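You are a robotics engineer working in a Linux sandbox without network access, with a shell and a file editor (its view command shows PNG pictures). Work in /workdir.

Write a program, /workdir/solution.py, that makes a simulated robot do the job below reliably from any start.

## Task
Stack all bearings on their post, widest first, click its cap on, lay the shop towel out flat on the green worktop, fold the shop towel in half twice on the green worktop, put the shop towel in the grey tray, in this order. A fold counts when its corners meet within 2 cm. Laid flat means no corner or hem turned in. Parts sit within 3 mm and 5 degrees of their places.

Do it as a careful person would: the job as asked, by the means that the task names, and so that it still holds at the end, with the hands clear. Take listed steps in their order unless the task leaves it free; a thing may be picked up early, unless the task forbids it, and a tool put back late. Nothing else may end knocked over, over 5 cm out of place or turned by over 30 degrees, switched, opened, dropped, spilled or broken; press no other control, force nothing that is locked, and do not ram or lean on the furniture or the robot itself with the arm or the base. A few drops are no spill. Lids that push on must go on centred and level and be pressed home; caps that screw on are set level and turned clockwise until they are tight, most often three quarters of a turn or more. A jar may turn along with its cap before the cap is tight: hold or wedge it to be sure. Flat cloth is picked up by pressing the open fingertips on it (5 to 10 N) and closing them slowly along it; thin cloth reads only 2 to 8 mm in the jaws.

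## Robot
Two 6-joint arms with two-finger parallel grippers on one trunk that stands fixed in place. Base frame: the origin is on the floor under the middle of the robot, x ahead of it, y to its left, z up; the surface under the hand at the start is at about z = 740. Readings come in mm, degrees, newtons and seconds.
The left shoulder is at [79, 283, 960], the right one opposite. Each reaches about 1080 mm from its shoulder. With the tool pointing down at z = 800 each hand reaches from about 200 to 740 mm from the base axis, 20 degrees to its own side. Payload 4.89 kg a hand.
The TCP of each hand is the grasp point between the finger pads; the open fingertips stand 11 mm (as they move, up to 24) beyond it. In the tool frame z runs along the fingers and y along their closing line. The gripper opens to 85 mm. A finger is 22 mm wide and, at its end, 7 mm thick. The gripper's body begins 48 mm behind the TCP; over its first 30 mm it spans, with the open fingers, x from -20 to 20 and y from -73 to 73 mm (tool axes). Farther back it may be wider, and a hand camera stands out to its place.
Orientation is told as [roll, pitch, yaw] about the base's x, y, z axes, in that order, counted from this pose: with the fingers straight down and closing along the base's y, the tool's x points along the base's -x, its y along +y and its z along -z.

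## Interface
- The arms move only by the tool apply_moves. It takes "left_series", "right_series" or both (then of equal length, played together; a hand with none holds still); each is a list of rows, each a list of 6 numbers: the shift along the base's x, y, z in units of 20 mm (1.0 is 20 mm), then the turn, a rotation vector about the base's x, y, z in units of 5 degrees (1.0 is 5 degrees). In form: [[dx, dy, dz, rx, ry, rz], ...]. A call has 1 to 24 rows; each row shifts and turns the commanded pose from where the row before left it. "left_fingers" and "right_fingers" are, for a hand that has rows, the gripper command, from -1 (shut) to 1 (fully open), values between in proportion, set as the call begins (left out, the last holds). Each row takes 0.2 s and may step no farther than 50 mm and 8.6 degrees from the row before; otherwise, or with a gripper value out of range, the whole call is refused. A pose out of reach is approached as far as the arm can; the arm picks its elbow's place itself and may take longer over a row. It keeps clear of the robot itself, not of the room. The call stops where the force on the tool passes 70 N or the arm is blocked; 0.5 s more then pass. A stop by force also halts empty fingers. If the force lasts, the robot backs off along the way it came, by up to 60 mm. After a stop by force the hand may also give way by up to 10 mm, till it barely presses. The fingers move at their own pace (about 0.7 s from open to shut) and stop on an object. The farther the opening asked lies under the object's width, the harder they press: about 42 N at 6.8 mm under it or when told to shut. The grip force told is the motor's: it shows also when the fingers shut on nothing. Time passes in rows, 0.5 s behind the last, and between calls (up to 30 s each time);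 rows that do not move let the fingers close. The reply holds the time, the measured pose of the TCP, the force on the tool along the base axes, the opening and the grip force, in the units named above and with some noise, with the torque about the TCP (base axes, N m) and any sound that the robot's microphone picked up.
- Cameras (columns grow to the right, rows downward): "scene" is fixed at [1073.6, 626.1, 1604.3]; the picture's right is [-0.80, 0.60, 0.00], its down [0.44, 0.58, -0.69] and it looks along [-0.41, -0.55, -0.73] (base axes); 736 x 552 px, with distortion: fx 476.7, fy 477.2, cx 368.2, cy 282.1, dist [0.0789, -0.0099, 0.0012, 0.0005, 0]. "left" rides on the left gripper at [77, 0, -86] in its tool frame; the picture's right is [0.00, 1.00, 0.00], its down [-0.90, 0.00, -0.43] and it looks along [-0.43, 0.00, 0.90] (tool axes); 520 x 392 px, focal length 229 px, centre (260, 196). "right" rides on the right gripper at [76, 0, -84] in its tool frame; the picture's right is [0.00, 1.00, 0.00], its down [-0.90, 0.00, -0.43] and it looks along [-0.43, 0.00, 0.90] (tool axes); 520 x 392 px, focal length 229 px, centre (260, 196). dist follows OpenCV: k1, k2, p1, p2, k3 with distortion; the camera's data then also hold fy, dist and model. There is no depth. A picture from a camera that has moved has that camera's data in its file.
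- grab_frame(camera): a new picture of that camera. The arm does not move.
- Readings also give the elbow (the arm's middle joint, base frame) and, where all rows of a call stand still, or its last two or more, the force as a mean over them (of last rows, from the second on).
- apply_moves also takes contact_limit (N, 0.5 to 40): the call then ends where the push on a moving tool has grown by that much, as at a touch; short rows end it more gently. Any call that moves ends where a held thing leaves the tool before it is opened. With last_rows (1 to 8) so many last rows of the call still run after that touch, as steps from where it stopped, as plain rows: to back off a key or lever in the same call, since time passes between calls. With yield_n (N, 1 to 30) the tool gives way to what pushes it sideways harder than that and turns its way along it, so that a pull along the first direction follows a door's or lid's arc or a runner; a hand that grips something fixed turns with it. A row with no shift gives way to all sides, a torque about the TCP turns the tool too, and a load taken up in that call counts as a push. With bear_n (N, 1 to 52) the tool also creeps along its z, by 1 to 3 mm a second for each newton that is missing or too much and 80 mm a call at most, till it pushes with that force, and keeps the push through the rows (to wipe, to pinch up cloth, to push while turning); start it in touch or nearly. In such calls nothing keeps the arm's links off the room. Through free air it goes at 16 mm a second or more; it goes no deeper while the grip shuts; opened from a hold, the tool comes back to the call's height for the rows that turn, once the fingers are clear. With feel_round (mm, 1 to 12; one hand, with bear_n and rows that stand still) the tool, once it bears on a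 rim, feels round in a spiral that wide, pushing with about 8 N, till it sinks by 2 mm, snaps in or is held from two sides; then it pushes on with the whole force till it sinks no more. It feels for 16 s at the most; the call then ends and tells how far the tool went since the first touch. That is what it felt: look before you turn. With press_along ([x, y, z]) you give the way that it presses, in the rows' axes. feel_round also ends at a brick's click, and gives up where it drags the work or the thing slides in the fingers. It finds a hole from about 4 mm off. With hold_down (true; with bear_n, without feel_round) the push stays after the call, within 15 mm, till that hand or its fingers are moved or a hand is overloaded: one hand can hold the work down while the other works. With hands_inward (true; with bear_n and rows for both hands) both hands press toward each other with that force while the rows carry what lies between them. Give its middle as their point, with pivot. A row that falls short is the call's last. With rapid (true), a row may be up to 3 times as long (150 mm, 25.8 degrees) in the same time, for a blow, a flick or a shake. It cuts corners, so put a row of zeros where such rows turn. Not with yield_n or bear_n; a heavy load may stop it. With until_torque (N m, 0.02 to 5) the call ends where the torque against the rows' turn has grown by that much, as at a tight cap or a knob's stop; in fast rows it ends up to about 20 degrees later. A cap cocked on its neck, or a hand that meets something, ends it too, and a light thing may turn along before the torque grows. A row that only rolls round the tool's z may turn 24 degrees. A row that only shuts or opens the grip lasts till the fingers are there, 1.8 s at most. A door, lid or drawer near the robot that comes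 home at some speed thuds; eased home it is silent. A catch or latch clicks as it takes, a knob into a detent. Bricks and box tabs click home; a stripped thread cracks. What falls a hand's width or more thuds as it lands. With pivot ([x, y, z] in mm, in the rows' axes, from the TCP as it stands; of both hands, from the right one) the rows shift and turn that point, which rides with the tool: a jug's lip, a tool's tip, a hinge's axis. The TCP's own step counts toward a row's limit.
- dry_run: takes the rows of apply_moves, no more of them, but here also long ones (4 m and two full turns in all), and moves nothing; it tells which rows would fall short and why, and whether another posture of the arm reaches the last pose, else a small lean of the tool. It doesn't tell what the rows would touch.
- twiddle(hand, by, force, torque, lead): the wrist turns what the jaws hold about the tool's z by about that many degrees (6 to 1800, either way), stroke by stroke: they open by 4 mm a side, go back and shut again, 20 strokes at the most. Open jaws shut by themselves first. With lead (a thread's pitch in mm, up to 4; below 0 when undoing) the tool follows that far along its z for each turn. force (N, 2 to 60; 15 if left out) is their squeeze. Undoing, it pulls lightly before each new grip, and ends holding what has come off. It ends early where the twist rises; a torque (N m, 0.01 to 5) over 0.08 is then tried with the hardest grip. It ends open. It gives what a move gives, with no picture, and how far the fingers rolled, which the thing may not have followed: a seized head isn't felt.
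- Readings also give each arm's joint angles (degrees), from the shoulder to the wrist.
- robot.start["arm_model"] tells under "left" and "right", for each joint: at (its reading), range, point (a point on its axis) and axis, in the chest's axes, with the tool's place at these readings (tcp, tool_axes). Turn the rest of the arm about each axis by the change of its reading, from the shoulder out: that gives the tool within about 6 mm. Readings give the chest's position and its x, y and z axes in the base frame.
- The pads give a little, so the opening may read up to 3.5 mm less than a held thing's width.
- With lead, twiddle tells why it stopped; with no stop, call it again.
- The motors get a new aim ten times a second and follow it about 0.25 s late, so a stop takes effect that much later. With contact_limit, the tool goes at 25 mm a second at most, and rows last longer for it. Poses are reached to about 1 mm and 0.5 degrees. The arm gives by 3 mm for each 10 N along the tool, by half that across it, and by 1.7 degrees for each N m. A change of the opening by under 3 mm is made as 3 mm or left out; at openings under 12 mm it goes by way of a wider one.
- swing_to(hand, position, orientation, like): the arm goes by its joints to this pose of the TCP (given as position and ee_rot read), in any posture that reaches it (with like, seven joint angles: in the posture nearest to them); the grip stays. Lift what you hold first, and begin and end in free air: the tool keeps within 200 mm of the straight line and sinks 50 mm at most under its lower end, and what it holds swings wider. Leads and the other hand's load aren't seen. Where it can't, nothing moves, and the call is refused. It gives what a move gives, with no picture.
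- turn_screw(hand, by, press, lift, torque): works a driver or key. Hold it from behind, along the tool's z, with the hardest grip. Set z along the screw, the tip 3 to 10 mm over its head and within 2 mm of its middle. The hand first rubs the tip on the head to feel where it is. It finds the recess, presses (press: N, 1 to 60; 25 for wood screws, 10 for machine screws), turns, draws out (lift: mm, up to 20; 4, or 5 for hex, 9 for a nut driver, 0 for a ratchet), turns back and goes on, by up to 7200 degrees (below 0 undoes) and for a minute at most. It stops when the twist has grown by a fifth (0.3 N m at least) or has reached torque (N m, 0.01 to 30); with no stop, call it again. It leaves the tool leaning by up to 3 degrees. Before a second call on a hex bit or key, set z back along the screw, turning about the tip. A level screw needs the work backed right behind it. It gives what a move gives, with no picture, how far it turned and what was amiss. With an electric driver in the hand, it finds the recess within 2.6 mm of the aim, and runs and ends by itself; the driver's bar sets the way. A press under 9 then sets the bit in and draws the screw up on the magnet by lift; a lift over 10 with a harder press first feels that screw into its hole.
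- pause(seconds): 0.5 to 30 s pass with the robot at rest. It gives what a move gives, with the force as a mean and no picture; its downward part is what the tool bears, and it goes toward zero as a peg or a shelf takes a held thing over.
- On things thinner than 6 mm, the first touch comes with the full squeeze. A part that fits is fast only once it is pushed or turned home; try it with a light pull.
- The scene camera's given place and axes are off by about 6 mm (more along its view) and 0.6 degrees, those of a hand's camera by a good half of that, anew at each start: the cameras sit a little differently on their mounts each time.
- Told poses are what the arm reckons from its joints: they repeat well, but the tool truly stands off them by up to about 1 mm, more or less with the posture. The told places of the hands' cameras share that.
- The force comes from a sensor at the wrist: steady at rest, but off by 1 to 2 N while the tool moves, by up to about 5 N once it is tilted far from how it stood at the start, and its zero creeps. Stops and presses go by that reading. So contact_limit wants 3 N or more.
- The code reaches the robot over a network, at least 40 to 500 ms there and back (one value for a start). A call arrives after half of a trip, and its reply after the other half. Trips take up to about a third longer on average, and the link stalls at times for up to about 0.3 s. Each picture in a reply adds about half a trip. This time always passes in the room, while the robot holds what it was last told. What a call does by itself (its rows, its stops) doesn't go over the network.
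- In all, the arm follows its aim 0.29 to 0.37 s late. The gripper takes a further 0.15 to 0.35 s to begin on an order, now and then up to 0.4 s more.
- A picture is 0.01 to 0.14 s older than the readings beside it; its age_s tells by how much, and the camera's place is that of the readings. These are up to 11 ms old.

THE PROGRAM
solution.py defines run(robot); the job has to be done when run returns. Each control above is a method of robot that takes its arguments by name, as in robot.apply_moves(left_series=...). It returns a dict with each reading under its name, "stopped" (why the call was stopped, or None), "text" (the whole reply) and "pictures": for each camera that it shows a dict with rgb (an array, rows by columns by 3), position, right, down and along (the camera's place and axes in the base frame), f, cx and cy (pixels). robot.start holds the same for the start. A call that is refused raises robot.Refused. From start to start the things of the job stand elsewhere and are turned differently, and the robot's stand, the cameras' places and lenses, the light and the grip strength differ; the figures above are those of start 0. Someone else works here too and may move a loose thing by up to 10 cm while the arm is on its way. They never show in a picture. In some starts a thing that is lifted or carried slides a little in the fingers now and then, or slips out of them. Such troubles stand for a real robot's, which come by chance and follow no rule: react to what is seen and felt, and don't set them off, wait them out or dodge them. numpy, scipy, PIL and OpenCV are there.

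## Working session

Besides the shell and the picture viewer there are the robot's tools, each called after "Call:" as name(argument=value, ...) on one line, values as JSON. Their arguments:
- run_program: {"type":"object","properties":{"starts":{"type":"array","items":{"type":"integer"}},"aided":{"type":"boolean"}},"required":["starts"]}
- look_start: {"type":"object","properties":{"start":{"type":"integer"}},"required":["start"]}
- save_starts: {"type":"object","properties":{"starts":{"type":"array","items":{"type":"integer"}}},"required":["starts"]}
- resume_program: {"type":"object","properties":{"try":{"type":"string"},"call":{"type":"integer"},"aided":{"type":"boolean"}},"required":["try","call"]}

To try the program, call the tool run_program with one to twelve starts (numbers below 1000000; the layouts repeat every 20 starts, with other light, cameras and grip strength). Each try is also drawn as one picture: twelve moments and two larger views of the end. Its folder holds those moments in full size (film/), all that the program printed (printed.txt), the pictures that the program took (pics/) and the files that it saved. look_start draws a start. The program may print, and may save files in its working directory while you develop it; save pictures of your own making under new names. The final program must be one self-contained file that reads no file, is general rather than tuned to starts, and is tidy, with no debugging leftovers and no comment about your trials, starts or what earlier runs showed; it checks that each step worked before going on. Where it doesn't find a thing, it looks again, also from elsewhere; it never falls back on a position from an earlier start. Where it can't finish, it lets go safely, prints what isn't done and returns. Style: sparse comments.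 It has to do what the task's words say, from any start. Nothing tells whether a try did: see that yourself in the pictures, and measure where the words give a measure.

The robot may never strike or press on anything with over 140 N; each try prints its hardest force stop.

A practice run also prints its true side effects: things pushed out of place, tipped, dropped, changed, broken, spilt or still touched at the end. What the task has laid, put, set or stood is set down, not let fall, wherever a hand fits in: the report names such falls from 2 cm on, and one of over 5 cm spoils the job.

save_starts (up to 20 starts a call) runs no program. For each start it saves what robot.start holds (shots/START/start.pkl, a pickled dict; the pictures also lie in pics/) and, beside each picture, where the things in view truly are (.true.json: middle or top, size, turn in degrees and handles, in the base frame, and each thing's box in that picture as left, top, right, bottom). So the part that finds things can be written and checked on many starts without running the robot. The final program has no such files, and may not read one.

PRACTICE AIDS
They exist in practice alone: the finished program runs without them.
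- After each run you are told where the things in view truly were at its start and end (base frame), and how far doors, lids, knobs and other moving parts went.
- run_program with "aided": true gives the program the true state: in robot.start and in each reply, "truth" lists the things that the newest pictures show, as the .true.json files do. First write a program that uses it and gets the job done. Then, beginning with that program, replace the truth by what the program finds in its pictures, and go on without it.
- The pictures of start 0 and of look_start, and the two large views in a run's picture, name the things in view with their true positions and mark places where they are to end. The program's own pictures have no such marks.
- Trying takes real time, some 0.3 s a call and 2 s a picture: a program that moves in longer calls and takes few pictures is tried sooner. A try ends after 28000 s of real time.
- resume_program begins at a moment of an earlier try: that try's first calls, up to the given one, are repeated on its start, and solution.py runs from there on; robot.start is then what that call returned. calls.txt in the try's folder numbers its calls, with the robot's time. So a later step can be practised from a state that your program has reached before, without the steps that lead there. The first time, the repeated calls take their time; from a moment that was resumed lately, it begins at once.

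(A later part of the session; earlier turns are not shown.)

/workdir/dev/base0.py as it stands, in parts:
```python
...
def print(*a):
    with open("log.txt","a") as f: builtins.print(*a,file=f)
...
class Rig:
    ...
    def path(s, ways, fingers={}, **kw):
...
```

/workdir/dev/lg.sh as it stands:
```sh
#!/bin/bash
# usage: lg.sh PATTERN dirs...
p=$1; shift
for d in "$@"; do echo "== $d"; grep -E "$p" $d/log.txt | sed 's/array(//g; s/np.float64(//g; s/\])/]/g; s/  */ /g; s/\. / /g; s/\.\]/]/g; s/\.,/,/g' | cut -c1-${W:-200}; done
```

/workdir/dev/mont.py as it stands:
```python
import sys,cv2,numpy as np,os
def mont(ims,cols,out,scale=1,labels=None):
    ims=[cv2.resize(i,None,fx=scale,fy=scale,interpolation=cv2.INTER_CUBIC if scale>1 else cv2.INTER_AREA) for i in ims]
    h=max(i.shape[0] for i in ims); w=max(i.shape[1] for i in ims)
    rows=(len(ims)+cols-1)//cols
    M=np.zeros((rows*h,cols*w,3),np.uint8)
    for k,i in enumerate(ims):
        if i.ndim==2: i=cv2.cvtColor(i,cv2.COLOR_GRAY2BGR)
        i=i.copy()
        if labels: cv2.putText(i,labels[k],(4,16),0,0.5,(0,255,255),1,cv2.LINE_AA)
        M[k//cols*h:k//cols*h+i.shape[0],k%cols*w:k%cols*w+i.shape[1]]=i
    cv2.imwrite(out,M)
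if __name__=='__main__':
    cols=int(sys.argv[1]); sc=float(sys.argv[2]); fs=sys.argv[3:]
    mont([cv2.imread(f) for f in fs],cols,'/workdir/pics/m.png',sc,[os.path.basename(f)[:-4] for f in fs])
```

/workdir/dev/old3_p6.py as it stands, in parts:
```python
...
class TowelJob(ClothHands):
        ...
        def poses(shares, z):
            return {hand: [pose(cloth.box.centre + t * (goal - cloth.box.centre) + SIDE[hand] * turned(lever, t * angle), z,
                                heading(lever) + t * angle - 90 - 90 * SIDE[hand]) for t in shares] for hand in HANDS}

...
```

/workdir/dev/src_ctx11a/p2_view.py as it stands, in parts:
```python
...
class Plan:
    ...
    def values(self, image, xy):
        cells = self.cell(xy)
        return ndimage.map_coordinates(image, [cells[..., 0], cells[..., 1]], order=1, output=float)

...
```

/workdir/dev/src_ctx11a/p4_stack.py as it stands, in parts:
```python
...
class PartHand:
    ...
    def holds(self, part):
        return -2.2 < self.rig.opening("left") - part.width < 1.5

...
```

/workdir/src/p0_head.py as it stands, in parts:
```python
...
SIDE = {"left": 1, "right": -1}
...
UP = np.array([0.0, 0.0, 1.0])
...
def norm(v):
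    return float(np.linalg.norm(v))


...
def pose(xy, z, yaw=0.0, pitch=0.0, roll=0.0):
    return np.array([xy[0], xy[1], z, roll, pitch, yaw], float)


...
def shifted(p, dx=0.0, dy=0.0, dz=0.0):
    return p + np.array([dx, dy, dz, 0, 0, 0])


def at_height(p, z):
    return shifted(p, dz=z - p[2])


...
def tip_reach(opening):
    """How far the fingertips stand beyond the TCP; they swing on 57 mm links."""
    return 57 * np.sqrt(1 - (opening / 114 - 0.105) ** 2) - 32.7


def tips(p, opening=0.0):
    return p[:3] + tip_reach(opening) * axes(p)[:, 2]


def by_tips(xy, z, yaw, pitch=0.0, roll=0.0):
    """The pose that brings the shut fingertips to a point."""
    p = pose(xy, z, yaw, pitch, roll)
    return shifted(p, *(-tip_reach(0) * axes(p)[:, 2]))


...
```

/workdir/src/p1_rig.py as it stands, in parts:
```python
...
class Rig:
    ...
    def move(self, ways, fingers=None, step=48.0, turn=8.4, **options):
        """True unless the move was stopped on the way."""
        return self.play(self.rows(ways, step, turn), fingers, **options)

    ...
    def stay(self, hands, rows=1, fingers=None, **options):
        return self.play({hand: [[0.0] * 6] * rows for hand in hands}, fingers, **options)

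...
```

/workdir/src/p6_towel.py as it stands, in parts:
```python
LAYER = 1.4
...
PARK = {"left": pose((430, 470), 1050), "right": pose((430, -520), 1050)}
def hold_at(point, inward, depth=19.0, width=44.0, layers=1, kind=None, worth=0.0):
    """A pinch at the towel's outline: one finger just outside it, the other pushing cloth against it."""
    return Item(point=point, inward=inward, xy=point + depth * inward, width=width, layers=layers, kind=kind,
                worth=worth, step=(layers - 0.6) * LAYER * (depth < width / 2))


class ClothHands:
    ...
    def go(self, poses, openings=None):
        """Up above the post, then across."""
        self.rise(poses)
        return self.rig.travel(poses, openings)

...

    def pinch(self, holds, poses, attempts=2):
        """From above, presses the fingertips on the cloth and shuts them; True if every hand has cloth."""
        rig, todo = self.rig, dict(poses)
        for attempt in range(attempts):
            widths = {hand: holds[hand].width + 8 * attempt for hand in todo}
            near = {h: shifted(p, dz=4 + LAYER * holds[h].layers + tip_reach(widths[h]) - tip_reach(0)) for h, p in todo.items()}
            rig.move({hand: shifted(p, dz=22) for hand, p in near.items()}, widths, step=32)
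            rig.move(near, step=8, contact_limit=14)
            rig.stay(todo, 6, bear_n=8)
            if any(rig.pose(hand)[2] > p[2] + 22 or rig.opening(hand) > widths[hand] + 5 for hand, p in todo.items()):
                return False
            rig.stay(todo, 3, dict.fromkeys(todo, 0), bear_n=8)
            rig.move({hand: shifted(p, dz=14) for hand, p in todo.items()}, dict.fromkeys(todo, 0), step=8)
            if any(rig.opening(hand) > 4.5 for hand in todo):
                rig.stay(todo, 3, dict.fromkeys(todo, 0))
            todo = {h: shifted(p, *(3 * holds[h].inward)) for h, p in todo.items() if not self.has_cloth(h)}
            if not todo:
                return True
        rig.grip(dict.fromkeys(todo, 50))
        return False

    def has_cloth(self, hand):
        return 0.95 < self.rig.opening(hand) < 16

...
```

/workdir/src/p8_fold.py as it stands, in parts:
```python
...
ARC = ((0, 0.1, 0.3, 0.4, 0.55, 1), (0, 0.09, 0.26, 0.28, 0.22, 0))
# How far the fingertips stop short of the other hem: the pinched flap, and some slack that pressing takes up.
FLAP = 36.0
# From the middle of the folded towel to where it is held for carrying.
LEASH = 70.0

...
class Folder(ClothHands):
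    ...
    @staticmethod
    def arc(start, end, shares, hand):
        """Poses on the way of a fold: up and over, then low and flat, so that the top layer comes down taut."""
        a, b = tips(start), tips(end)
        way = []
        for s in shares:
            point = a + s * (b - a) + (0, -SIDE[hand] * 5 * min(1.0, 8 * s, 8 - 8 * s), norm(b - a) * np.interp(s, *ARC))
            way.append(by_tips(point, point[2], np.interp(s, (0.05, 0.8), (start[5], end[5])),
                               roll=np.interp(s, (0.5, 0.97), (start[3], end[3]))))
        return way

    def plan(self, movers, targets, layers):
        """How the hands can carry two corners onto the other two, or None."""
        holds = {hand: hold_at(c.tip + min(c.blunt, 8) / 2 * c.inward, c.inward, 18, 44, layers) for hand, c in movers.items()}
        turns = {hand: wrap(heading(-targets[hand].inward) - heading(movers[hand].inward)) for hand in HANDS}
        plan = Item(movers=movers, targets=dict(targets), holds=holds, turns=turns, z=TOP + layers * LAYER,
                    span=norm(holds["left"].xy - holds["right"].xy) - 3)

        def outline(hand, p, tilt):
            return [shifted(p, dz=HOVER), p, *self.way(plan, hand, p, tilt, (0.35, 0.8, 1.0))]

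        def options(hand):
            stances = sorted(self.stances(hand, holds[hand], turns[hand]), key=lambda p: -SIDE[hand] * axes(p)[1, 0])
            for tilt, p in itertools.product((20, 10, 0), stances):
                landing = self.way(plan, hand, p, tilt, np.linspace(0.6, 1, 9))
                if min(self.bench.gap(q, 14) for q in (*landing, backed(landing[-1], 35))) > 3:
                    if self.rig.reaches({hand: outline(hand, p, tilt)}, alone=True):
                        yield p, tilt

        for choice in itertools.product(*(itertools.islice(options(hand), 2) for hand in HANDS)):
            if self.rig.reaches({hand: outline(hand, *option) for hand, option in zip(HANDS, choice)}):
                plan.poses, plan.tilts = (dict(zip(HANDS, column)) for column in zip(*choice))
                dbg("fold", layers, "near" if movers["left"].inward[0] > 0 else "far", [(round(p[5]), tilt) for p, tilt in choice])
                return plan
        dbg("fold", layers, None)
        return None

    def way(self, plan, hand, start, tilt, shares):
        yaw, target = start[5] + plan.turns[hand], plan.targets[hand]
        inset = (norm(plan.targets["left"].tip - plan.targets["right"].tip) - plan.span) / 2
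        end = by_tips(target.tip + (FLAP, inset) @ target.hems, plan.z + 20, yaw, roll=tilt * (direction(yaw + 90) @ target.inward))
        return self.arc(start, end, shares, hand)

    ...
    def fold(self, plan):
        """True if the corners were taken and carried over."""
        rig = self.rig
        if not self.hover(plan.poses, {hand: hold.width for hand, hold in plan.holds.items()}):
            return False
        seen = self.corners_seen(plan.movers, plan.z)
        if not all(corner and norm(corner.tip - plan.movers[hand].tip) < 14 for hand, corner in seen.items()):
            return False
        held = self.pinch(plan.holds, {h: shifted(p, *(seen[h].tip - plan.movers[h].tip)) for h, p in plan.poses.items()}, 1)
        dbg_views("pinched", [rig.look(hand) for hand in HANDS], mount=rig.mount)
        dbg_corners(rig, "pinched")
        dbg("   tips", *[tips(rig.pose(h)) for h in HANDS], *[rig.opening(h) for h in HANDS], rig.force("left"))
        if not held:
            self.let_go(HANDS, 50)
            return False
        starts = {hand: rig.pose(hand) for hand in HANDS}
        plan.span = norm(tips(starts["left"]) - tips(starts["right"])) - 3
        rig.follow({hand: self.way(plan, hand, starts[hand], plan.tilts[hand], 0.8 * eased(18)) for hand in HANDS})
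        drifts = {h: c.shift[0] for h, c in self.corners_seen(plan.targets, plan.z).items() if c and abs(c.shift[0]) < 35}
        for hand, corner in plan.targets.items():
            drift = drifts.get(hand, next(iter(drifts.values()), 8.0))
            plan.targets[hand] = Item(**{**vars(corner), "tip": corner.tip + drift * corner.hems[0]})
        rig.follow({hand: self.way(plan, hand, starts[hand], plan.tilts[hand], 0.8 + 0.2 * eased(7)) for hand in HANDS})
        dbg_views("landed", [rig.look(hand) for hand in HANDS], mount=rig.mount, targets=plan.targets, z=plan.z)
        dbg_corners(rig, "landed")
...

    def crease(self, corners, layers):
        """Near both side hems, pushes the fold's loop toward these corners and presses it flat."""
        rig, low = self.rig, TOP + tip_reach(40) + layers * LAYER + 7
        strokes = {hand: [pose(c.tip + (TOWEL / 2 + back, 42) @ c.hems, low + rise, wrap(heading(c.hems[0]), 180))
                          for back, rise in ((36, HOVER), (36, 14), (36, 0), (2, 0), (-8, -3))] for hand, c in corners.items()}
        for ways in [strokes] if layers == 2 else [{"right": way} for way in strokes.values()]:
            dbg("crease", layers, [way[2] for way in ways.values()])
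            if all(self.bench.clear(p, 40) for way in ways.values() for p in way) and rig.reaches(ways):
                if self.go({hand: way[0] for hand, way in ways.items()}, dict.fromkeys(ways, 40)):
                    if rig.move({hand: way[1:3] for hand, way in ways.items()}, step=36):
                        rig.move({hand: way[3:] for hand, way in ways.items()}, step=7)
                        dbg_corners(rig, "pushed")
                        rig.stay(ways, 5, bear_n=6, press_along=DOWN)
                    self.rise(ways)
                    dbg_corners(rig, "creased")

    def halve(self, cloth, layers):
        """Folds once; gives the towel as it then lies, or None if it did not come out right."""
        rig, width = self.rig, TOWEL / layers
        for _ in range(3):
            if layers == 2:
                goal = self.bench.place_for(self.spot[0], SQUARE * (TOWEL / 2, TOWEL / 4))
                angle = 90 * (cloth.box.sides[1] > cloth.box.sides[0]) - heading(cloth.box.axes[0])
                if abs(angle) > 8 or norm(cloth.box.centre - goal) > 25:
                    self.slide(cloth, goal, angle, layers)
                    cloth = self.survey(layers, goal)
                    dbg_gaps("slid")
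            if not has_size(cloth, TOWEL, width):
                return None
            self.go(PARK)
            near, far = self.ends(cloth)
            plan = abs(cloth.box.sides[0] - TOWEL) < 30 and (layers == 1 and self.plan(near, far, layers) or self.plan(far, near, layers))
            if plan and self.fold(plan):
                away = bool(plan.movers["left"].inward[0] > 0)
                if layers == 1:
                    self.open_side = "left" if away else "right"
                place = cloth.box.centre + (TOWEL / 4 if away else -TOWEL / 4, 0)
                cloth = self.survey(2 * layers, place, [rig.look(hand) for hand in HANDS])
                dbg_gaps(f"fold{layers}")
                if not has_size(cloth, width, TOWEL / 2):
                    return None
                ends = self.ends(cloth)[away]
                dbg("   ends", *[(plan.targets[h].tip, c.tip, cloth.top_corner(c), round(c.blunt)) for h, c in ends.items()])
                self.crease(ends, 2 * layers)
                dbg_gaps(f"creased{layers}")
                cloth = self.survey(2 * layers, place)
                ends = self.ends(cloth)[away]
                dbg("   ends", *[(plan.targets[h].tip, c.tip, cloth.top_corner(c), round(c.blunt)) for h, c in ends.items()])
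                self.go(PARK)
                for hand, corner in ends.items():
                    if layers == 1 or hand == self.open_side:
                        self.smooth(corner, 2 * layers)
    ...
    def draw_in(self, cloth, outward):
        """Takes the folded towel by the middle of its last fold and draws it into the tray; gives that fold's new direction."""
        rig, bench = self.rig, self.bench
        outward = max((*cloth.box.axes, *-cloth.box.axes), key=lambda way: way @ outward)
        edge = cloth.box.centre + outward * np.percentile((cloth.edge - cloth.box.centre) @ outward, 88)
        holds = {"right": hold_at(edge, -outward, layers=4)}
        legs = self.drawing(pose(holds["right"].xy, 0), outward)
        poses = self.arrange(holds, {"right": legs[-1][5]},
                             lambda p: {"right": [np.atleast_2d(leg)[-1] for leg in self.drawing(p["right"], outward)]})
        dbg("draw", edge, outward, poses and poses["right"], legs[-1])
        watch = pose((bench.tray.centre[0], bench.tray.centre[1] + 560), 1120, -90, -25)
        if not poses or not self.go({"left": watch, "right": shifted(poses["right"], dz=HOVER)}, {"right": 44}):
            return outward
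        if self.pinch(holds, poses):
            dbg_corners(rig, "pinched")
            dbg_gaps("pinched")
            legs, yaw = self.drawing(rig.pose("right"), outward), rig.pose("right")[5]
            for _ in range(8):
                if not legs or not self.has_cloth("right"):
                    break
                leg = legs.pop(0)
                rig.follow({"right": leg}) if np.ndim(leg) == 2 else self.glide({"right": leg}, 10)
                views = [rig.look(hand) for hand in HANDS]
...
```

View /workdir/pics/m.png

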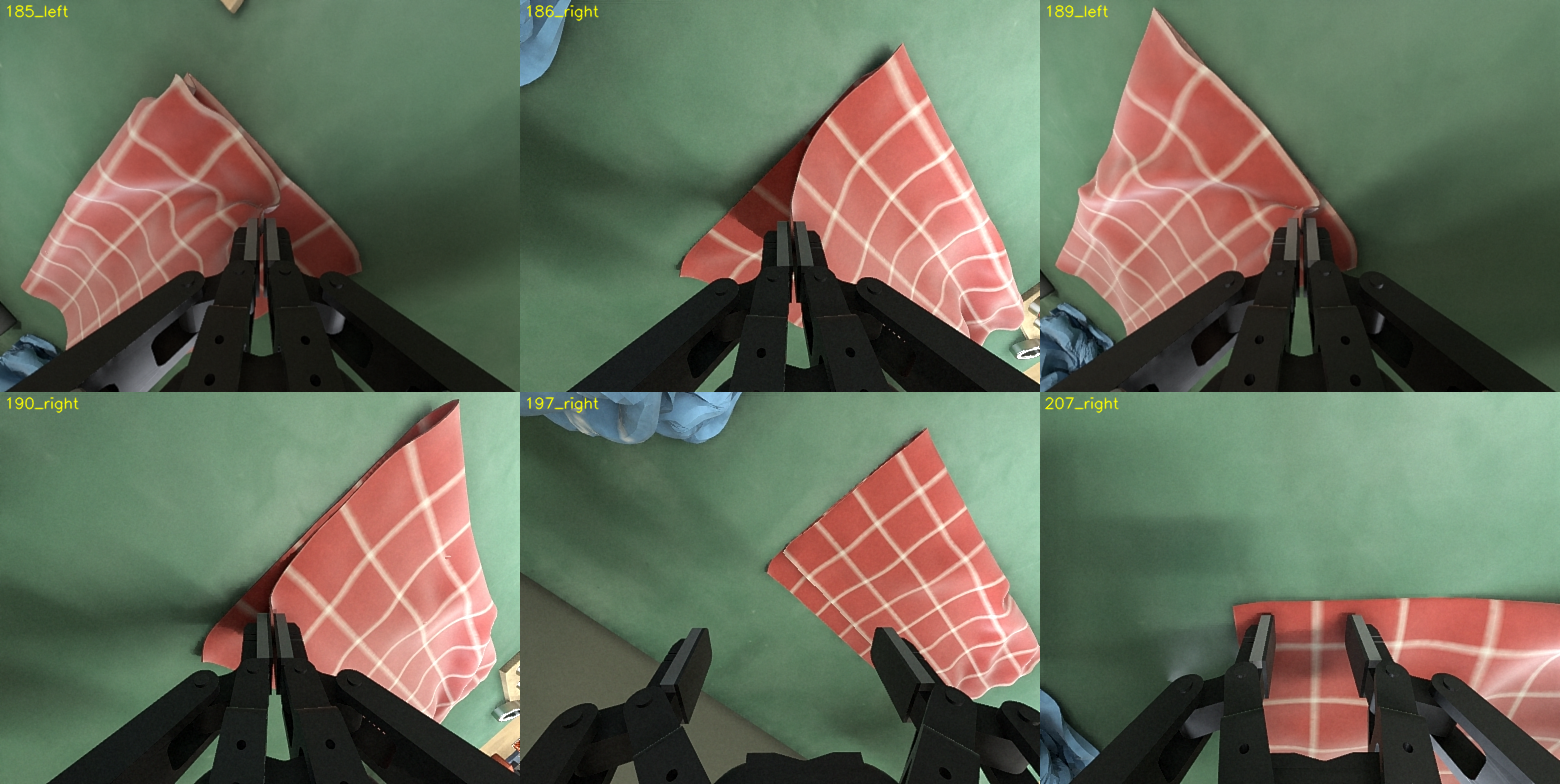

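```bash
cd /workdir && cat > dev/pics_at.py <<'E'
# usage: pics_at.py run regex [n_after] -> prints the picture files taken after the log line that matches
import sys,re,glob,os
def pics_after(R,pat,n=3,occ=0):
    t=0;hits=[]
    for l in open(R+'/log.txt'):
        m=re.match(r'\s+mv ([\d.]+)',l)
        if m: t=float(m[1])
        if re.search(pat,l): hits.append(t)
    if len(hits)<=occ: return []
    t=hits[occ]; out=[]
    for l in open(R+'/calls.txt'):
        w=l.split()
        if w[-1]=='grab_frame' and float(w[1])>=t-0.01:
            f=glob.glob(R+'/pics/%03d_*.png'%int(w[0]))
            out+=f
    return out[:n]
if __name__=='__main__':
    print(*pics_after(sys.argv[1],sys.argv[2],int(sys.argv[3]),int(sys.argv[4]) if len(sys.argv)>4 else 0))
E
for s in 4 9 16; do python dev/pics_at.py runs/031_start$s "^crease 4" 4; done; head -c 600 runs/031_start4/calls.txt; ls runs/031_start4/pics | grep png | tail -32 | tr '\n' ' '; grep grab runs/031_start4/calls.txt | tail -32 | tr '\n' ';'
```

```text
runs/031_start4/pics/195_left.png runs/031_start4/pics/206_right.png runs/031_start4/pics/210_right.png runs/031_start4/pics/222_right.png
runs/031_start9/pics/291_right.png runs/031_start9/pics/302_right.png runs/031_start9/pics/318_right.png runs/031_start9/pics/324_right.png
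runs/031_start16/pics/204_right.png runs/031_start16/pics/212_left.png runs/031_start16/pics/217_right.png runs/031_start16/pics/237_right.png
1 1.2 s apply_moves
2 1.5 s grab_frame
3 1.8 s grab_frame
4 2.1 s grab_frame
5 2.5 s grab_frame
6 5.4 s apply_moves
7 5.5 s grab_frame
8 5.8 s grab_frame
9 8.7 s apply_moves
10 8.9 s grab_frame
11 9.2 s grab_frame
12 14.1 s apply_moves
13 14.3 s grab_frame
14 16.8 s apply_moves
15 17.0 s grab_frame
16 17.7 s dry_run
17 20.8 s apply_moves
18 22.4 s apply_moves
19 24.2 s apply_moves
20 26.3 s apply_moves
21 29.5 s apply_moves
22 30.8 s apply_moves
23 35.4 s apply_moves
24 38.1 s apply_moves
25 40.4 s apply_moves
26 46.0 s apply_moves
27 47.9 s apply_moves
28 49.4 s apply_moves
29 51.7 s apply_mo209_left.png 210_right.png 211_right.png 213_left.png 214_right.png 215_right.png 219_left.png 220_right.png 222_right.png 224_right.png 230_right.png 233_right.png 238_right.png 242_right.png 244_right.png 246_right.png 259_left.png 261_right.png 263_right.png 266_right.png 274_right.png 276_left.png 277_right.png 280_left.png 281_right.png 283_left.png 284_right.png 286_left.png 287_right.png 291_right.png 293_right.png 295_right.png 175 293.7 s grab_frame;176 294.0 s grab_frame;177 294.3 s grab_frame;179 296.9 s grab_frame;180 297.1 s grab_frame;181 297.4 s grab_frame;185 302.9 s grab_frame;186 303.1 s grab_frame;188 306.7 s grab_frame;190 308.6 s grab_frame;195 316.0 s grab_frame;198 319.9 s grab_frame;203 325.7 s grab_frame;206 329.6 s grab_frame;208 332.2 s grab_frame;210 334.1 s grab_frame;222 356.0 s grab_frame;224 359.4 s grab_frame;226 362.3 s grab_frame;228 366.3 s grab_frame;236 379.1 s grab_frame;238 385.1 s grab_frame;239 385.3 s grab_frame;241 388.6 s grab_frame;242 388.9 s grab_frame;244 392.4 s grab_frame;245 392.6 s grab_frame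;247 396.0 s grab_frame;248 396.3 s grab_frame;252 401.6 s grab_frame;254 404.2 s grab_frame;256 406.1 s grab_frame;
```

```bash
cd /workdir && python - <<'E'
s=open('dev/pics_at.py').read()
a=s.index("    for l in open(R+'/calls.txt')"); b=s.index("    return out[:n]")
s=s[:a]+'''    P=[f for f in sorted(glob.glob(R+'/pics/*.png'),key=lambda f:int(os.path.basename(f).split('_')[0])) if '/000_' not in f]
    T=[float(l.split()[1]) for l in open(R+'/calls.txt') if l.split()[-1]=='grab_frame']
    out=[f for f,u in zip(P,T) if u>=t-0.01]
'''+s[b:]
open('dev/pics_at.py','w').write(s)
E
python dev/mont.py 4 0.75 $(for s in 4 9 16; do python dev/pics_at.py runs/031_start$s "^crease 4" 4; done)
```

```text
(no output)
```

View /workdir/pics/m.png

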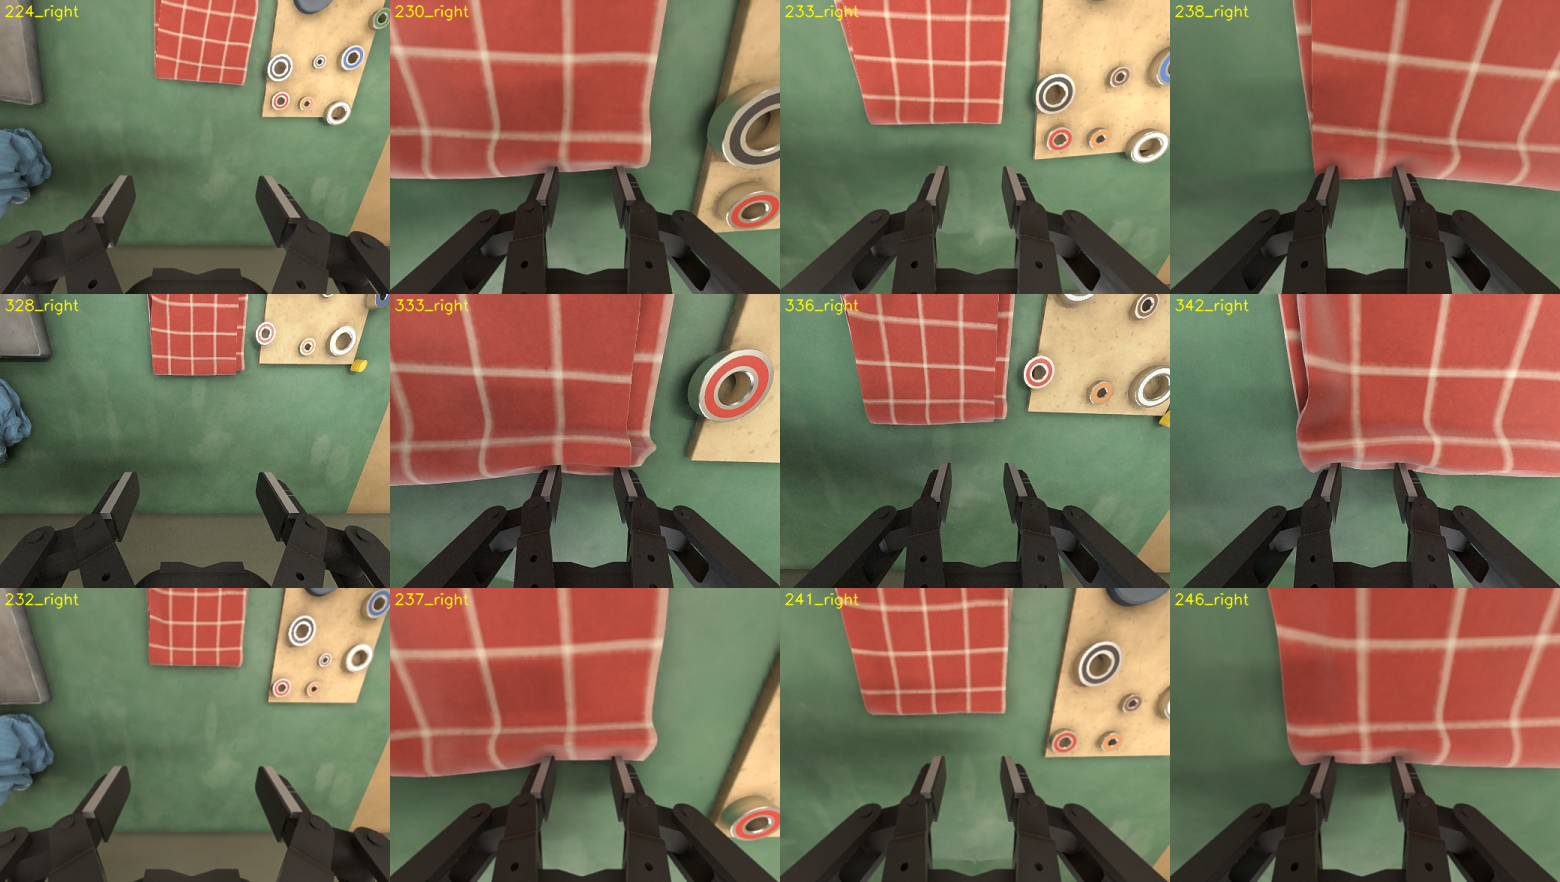

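```bash
cd /workdir && W=150 dev/lg.sh "^GAPS (smoothed2|pinched|leg|tray)|^draw" runs/031_start{4,8,9,16,19}; python dev/mont.py 5 0.6 $(for s in 4 16 9; do python dev/pics_at.py runs/031_start$s "^draw" 9 | cut -d' ' -f1,2,3,5,9; done)
```

```text
== runs/031_start4
GAPS smoothed2 [ 5 6 11 16 20 25] 0.27
draw [642.5 -26.5] [ 1 -0.1] [623.6 -24.9 764 5.3 0 85.2] [ 527.5 -566.3 786 0 0 -94.7]
GAPS pinched [ 4 14 18 22 36 39] 0.26
GAPS leg [ 4 19 22 23 40 43] 0.23
GAPS leg [ 4 22 22 25 43 46] 0.23
GAPS leg [ 4 25 26 27 41 44] 0.24
GAPS leg [ 4 23 26 27 46 48] 0.26
GAPS tray [ 4 25 25 26 47 49] 0.28
== runs/031_start8
GAPS smoothed2 [17 17 21 27 32 44] 0.26
draw [647.6 -75.8] [ 1 -0.1] [628.7 -74.1 764 5.3 0 84.6] [ 529.3 -621.5 786 0 0 -111.8]
GAPS pinched [12 19 23 34 41 56] 0.25
GAPS leg [14 20 31 36 49 67] 0.24
GAPS leg [15 20 31 35 49 67] 0.22
GAPS leg [20 21 39 45 61 79] 0.21
GAPS leg [16 23 35 38 50 73] 0.25
GAPS tray [16 22 35 37 51 72] 0.27
== runs/031_start9
GAPS smoothed2 [ 8 18 22 26 30 31] 0.25
draw [641.4 -65.2] [1 0] [622.4 -65.7 764 5.3 0 91.5] [ 474.7 -575.3 786 0 0 -91.1]
GAPS pinched [ 8 22 24 28 38 38] 0.25
GAPS leg [ 8 24 24 28 42 42] 0.24
GAPS leg [ 8 26 29 35 55 55] 0.24
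GAPS leg [ 8 23 26 37 59 63] 0.24
GAPS leg [14 23 31 38 60 65] 0.26
GAPS tray [15 23 31 38 60 65] 0.27
== runs/031_start16
GAPS smoothed2 [ 3 14 15 17 17 19] 0.25
draw [640.7 -0.8] [ 1 -0] [621.7 -0.7 764 5.3 0 89.6] [ 588 -537.6 786 0 0 -88.3]
GAPS pinched [ 9 13 17 24 31 31] 0.25
GAPS leg [11 17 21 25 39 39] 0.24
GAPS leg [11 21 25 26 44 45] 0.23
GAPS leg [12 25 28 29 48 49] 0.24
GAPS leg [10 25 28 28 50 51] 0.26
GAPS tray [10 26 28 28 50 51] 0.28
draw [ 588.4 -564.6] [-0 -1] [ 589.3 -545.6 768 5.3 0 -2.5] [ 588 -537.6 786 0 0 3.8]
GAPS pinched [10 24 28 28 48 52] 0.26
GAPS leg [10 26 29 29 52 53] 0.25
GAPS leg [10 26 29 29 52 53] 0.22
GAPS leg [10 26 29 29 52 53] 0.25
GAPS tray [10 25 28 30 52 53] 0.28
== runs/031_start19
GAPS smoothed2 [16 20 24 29 29 43] 0.26
draw [638.2 -44.1] [1 0] [619.2 -44.1 764 5.3 0 90 ] [ 591.2 -575.1 786 0 0 -92.9]
GAPS pinched [14 22 32 61 62 81] 0.26
GAPS leg [15 21 32 69 71 89] 0.24
GAPS leg [14 21 31 78 79 97] 0.23
GAPS leg [16 21 23 61 71 80] 0.23
GAPS leg [16 20 31 81 81 99] 0.26
GAPS tray [17 20 31 81 81 99] 0.28
```

View /workdir/pics/m.png

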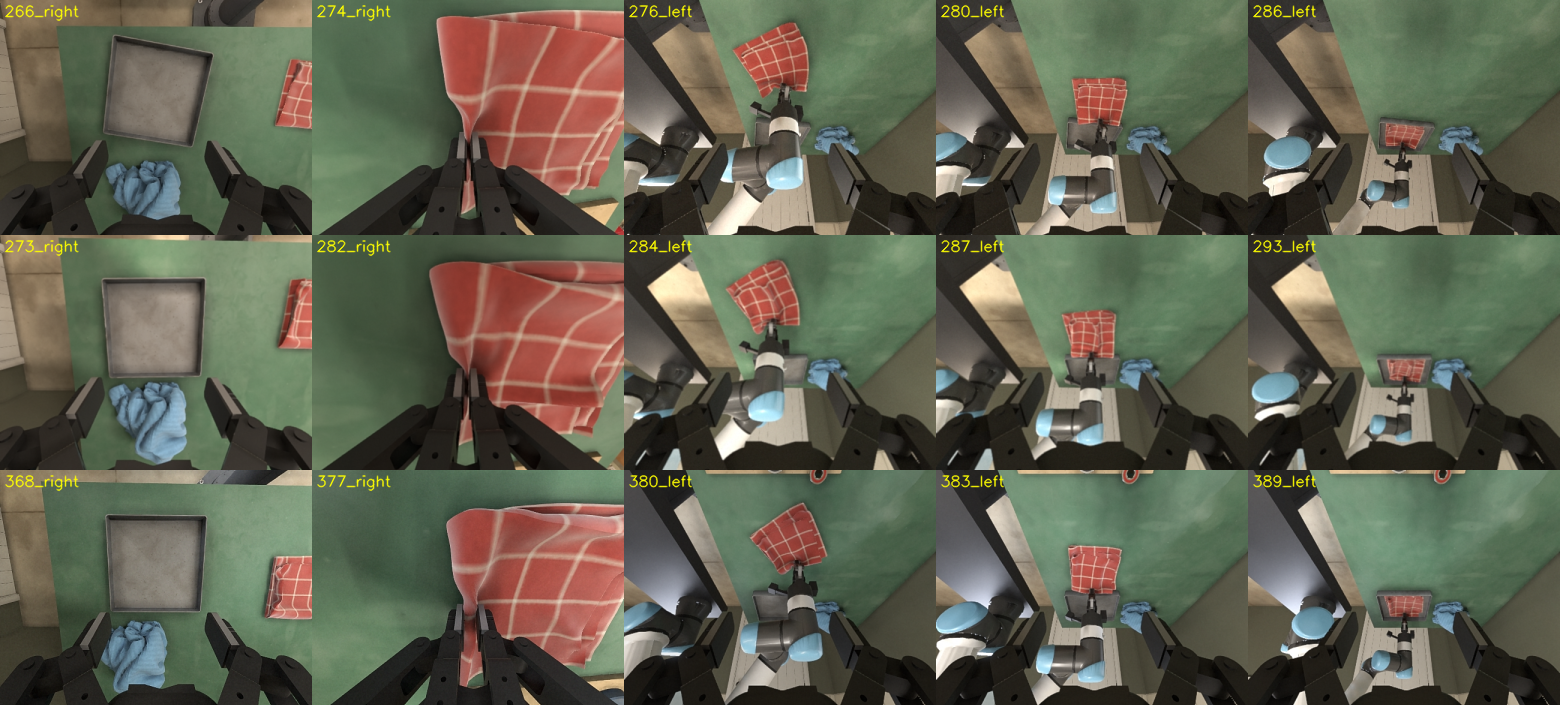

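```bash
cd /workdir; python - <<'E'
def sub(f,a,b,n=1):
    s=open(f).read(); assert s.count(a)>=1,(f,a); open(f,'w').write(s.replace(a,b,n))
f='src/p6_towel.py'
sub(f,'''    def has_cloth(self, hand):''','''    def sweep_up(self, holds, poses):
        """A pinch that shifts no layer: the inner fingertip stays where it presses, the outer one sweeps the edge up to it."""
        rig, width = self.rig, max(hold.width for hold in holds.values())
        if not self.press_on(holds, poses, dict.fromkeys(holds, width)):
            return False
        for opening in (*np.linspace(width, 13, int(width / 8))[1:], 0):
            ways = {}
            for hand, hold in holds.items():
                lean = poses[hand][3] * min(2.0, (width + 7) / (opening + 7))
                xy = tips(poses[hand])[:2] + (width - max(opening, 3)) / 2 * hold.inward
                ways[hand] = at_height(by_tips(xy, 0, poses[hand][5], roll=lean), rig.pose(hand)[2])
            rig.move(ways, dict.fromkeys(holds, opening), step=2.5, bear_n=8)
            if any(rig.opening(hand) > max(opening + 3, 7) for hand in holds):
                rig.stay(holds, 2, dict.fromkeys(holds, opening), bear_n=8)
        rig.move({hand: shifted(rig.pose(hand), dz=14) for hand in holds}, dict.fromkeys(holds, 0), step=8)
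        return all(map(self.has_cloth, holds))

    def has_cloth(self, hand):''')
sub(f,'''    def pinch(self, holds, poses, attempts=2):
        """From above, presses the fingertips on the cloth and shuts them; True if every hand has cloth."""
''','''    def press_on(self, holds, poses, widths):
        """From above, presses the parted fingertips on the cloth; False if something else is in their way."""
        rig = self.rig
        near = {h: shifted(p, dz=4 + LAYER * holds[h].layers + tip_reach(widths[h]) - tip_reach(0)) for h, p in poses.items()}
        rig.move({hand: shifted(p, dz=22) for hand, p in near.items()}, widths, step=32)
        rig.move(near, step=8, contact_limit=14)
        rig.stay(poses, 6, bear_n=8)
        return all(rig.pose(hand)[2] < p[2] + 22 and rig.opening(hand) < widths[hand] + 5 for hand, p in poses.items())

    def pinch(self, holds, poses, attempts=2):
        """Presses the fingertips on the cloth and shuts them; True if every hand has cloth."""
''')
s=open(f).read()
a=s.index("            widths = {hand: holds[hand].width + 8 * attempt"); b=s.index("            rig.stay(todo, 3, dict.fromkeys(todo, 0), bear_n=8)")
s=s[:a]+'''            if not self.press_on(holds, todo, {hand: holds[hand].width + 8 * attempt for hand in todo}):
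                return False
'''+s[b:]
open(f,'w').write(s)
f='src/p8_fold.py'
s=open(f).read()
a=s.index('    def crease('); b=s.index('    def halve(')
s=s[:a]+s[b:]
a=s.index('                self.crease(ends'); b=s.index('                self.go(PARK)\n                for hand, corner in ends')
s=s[:a]+s[b:]
open(f,'w').write(s)
sub(f,'''# How far the fingertips stop short of the other hem: the pinched flap, and some slack that pressing takes up.
FLAP = 36.0''','''# How much of a corner is taken into the fingers, for one layer and for two.
BITE = {1: 31.0, 2: 36.0}''')
sub(f,"(0, -SIDE[hand] * 5 * min(1.0, 8 * s, 8 - 8 * s), norm(b - a) * np.interp(s, *ARC))","norm(b - a) * np.interp(s, *ARC) * UP")
sub(f,"def arc(start, end, shares, hand):","def arc(start, end, shares):")
sub(f,"return self.arc(start, end, shares, hand)","return self.arc(start, end, shares)")
sub(f,"holds = {hand: hold_at(c.tip + min(c.blunt, 8) / 2 * c.inward, c.inward, 18, 44, layers) for hand, c in movers.items()}",
 "bite = BITE[layers]\n        holds = {hand: hold_at(c.tip, c.inward, bite / 2 - 2, bite + 4, layers) for hand, c in movers.items()}")
sub(f,'''span=norm(holds["left"].xy - holds["right"].xy) - 3)''','''flap=0.7 * bite + 8.5, span=norm(movers["left"].tip - movers["right"].tip) - 1.4 * bite + 5)''')
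sub(f,"(FLAP, inset)","(plan.flap, inset)")
sub(f,"held = self.pinch(plan.holds, {h: shifted(p, *(seen[h].tip - plan.movers[h].tip)) for h, p in plan.poses.items()}, 1)","held = self.sweep_up(plan.holds, {h: shifted(p, *(seen[h].tip - plan.movers[h].tip)) for h, p in plan.poses.items()})")
sub(f,'''tips(starts["right"])) - 3''','''tips(starts["right"])) + 3''')
sub(f,'holds = {"right": hold_at(edge, -outward, layers=4)}','holds = {"right": hold_at(edge, -outward, 18, 48, 4)}')
sub(f,'{"right": 44}):','{"right": 48}):')
sub(f,'        if self.pinch(holds, poses):\n            dbg_corners','        if self.sweep_up(holds, poses):\n            dbg_corners')
sub(f,"LEASH = 70.0","LEASH = 58.0")
E
sed -n '/def way(self/,/def corners_seen/p;/def drawing/,/def draw_in/p' src/p8_fold.py
```

```text
    def way(self, plan, hand, start, tilt, shares):
        yaw, target = start[5] + plan.turns[hand], plan.targets[hand]
        inset = (norm(plan.targets["left"].tip - plan.targets["right"].tip) - plan.span) / 2
        end = by_tips(target.tip + (plan.flap, inset) @ target.hems, plan.z + 20, yaw, roll=tilt * (direction(yaw + 90) @ target.inward))
        return self.arc(start, end, shares)

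    def corners_seen(self, corners, z):
    def drawing(self, start, outward):
        """Legs of the hand's way from a pinch at the towel's fold: swing round, line up, over the rim, and down."""
        tray, first = self.bench.tray, heading(outward)
        middle = start[:2] - LEASH * outward
        way, line_up = self.way_in(middle)
        if outside(tray, start) < 0:
            way = max((*tray.axes, *-tray.axes), key=lambda w: w @ outward)
        last = first + wrap(heading(way) - first)

        def at(centre, angle, lift):
            return pose(centre + LEASH * direction(angle), TOUCH + lift, start[5] + angle - first)

        entry = [at(tray.centre - 100 * way, last, 66), at(tray.centre - 8 * way, last, 22)]
        if outside(tray, start) < 0:
            return [at(middle, first, 55), at(tray.centre - 40 * way, last, 55), entry[1]]
        bearing = last + wrap(heading(line_up - middle + 60 * way) - last)
        swung = bearing + np.clip(last - bearing, -20, 20)
        swing = [at(middle + 0.25 * t * (line_up - middle), first + t * (swung - first), 14 + 16 * min(1, 3 * t)) for t in eased(20)]
        return [swing, at(line_up, last, 60), *entry]

    def draw_in(self, cloth, outward):
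```

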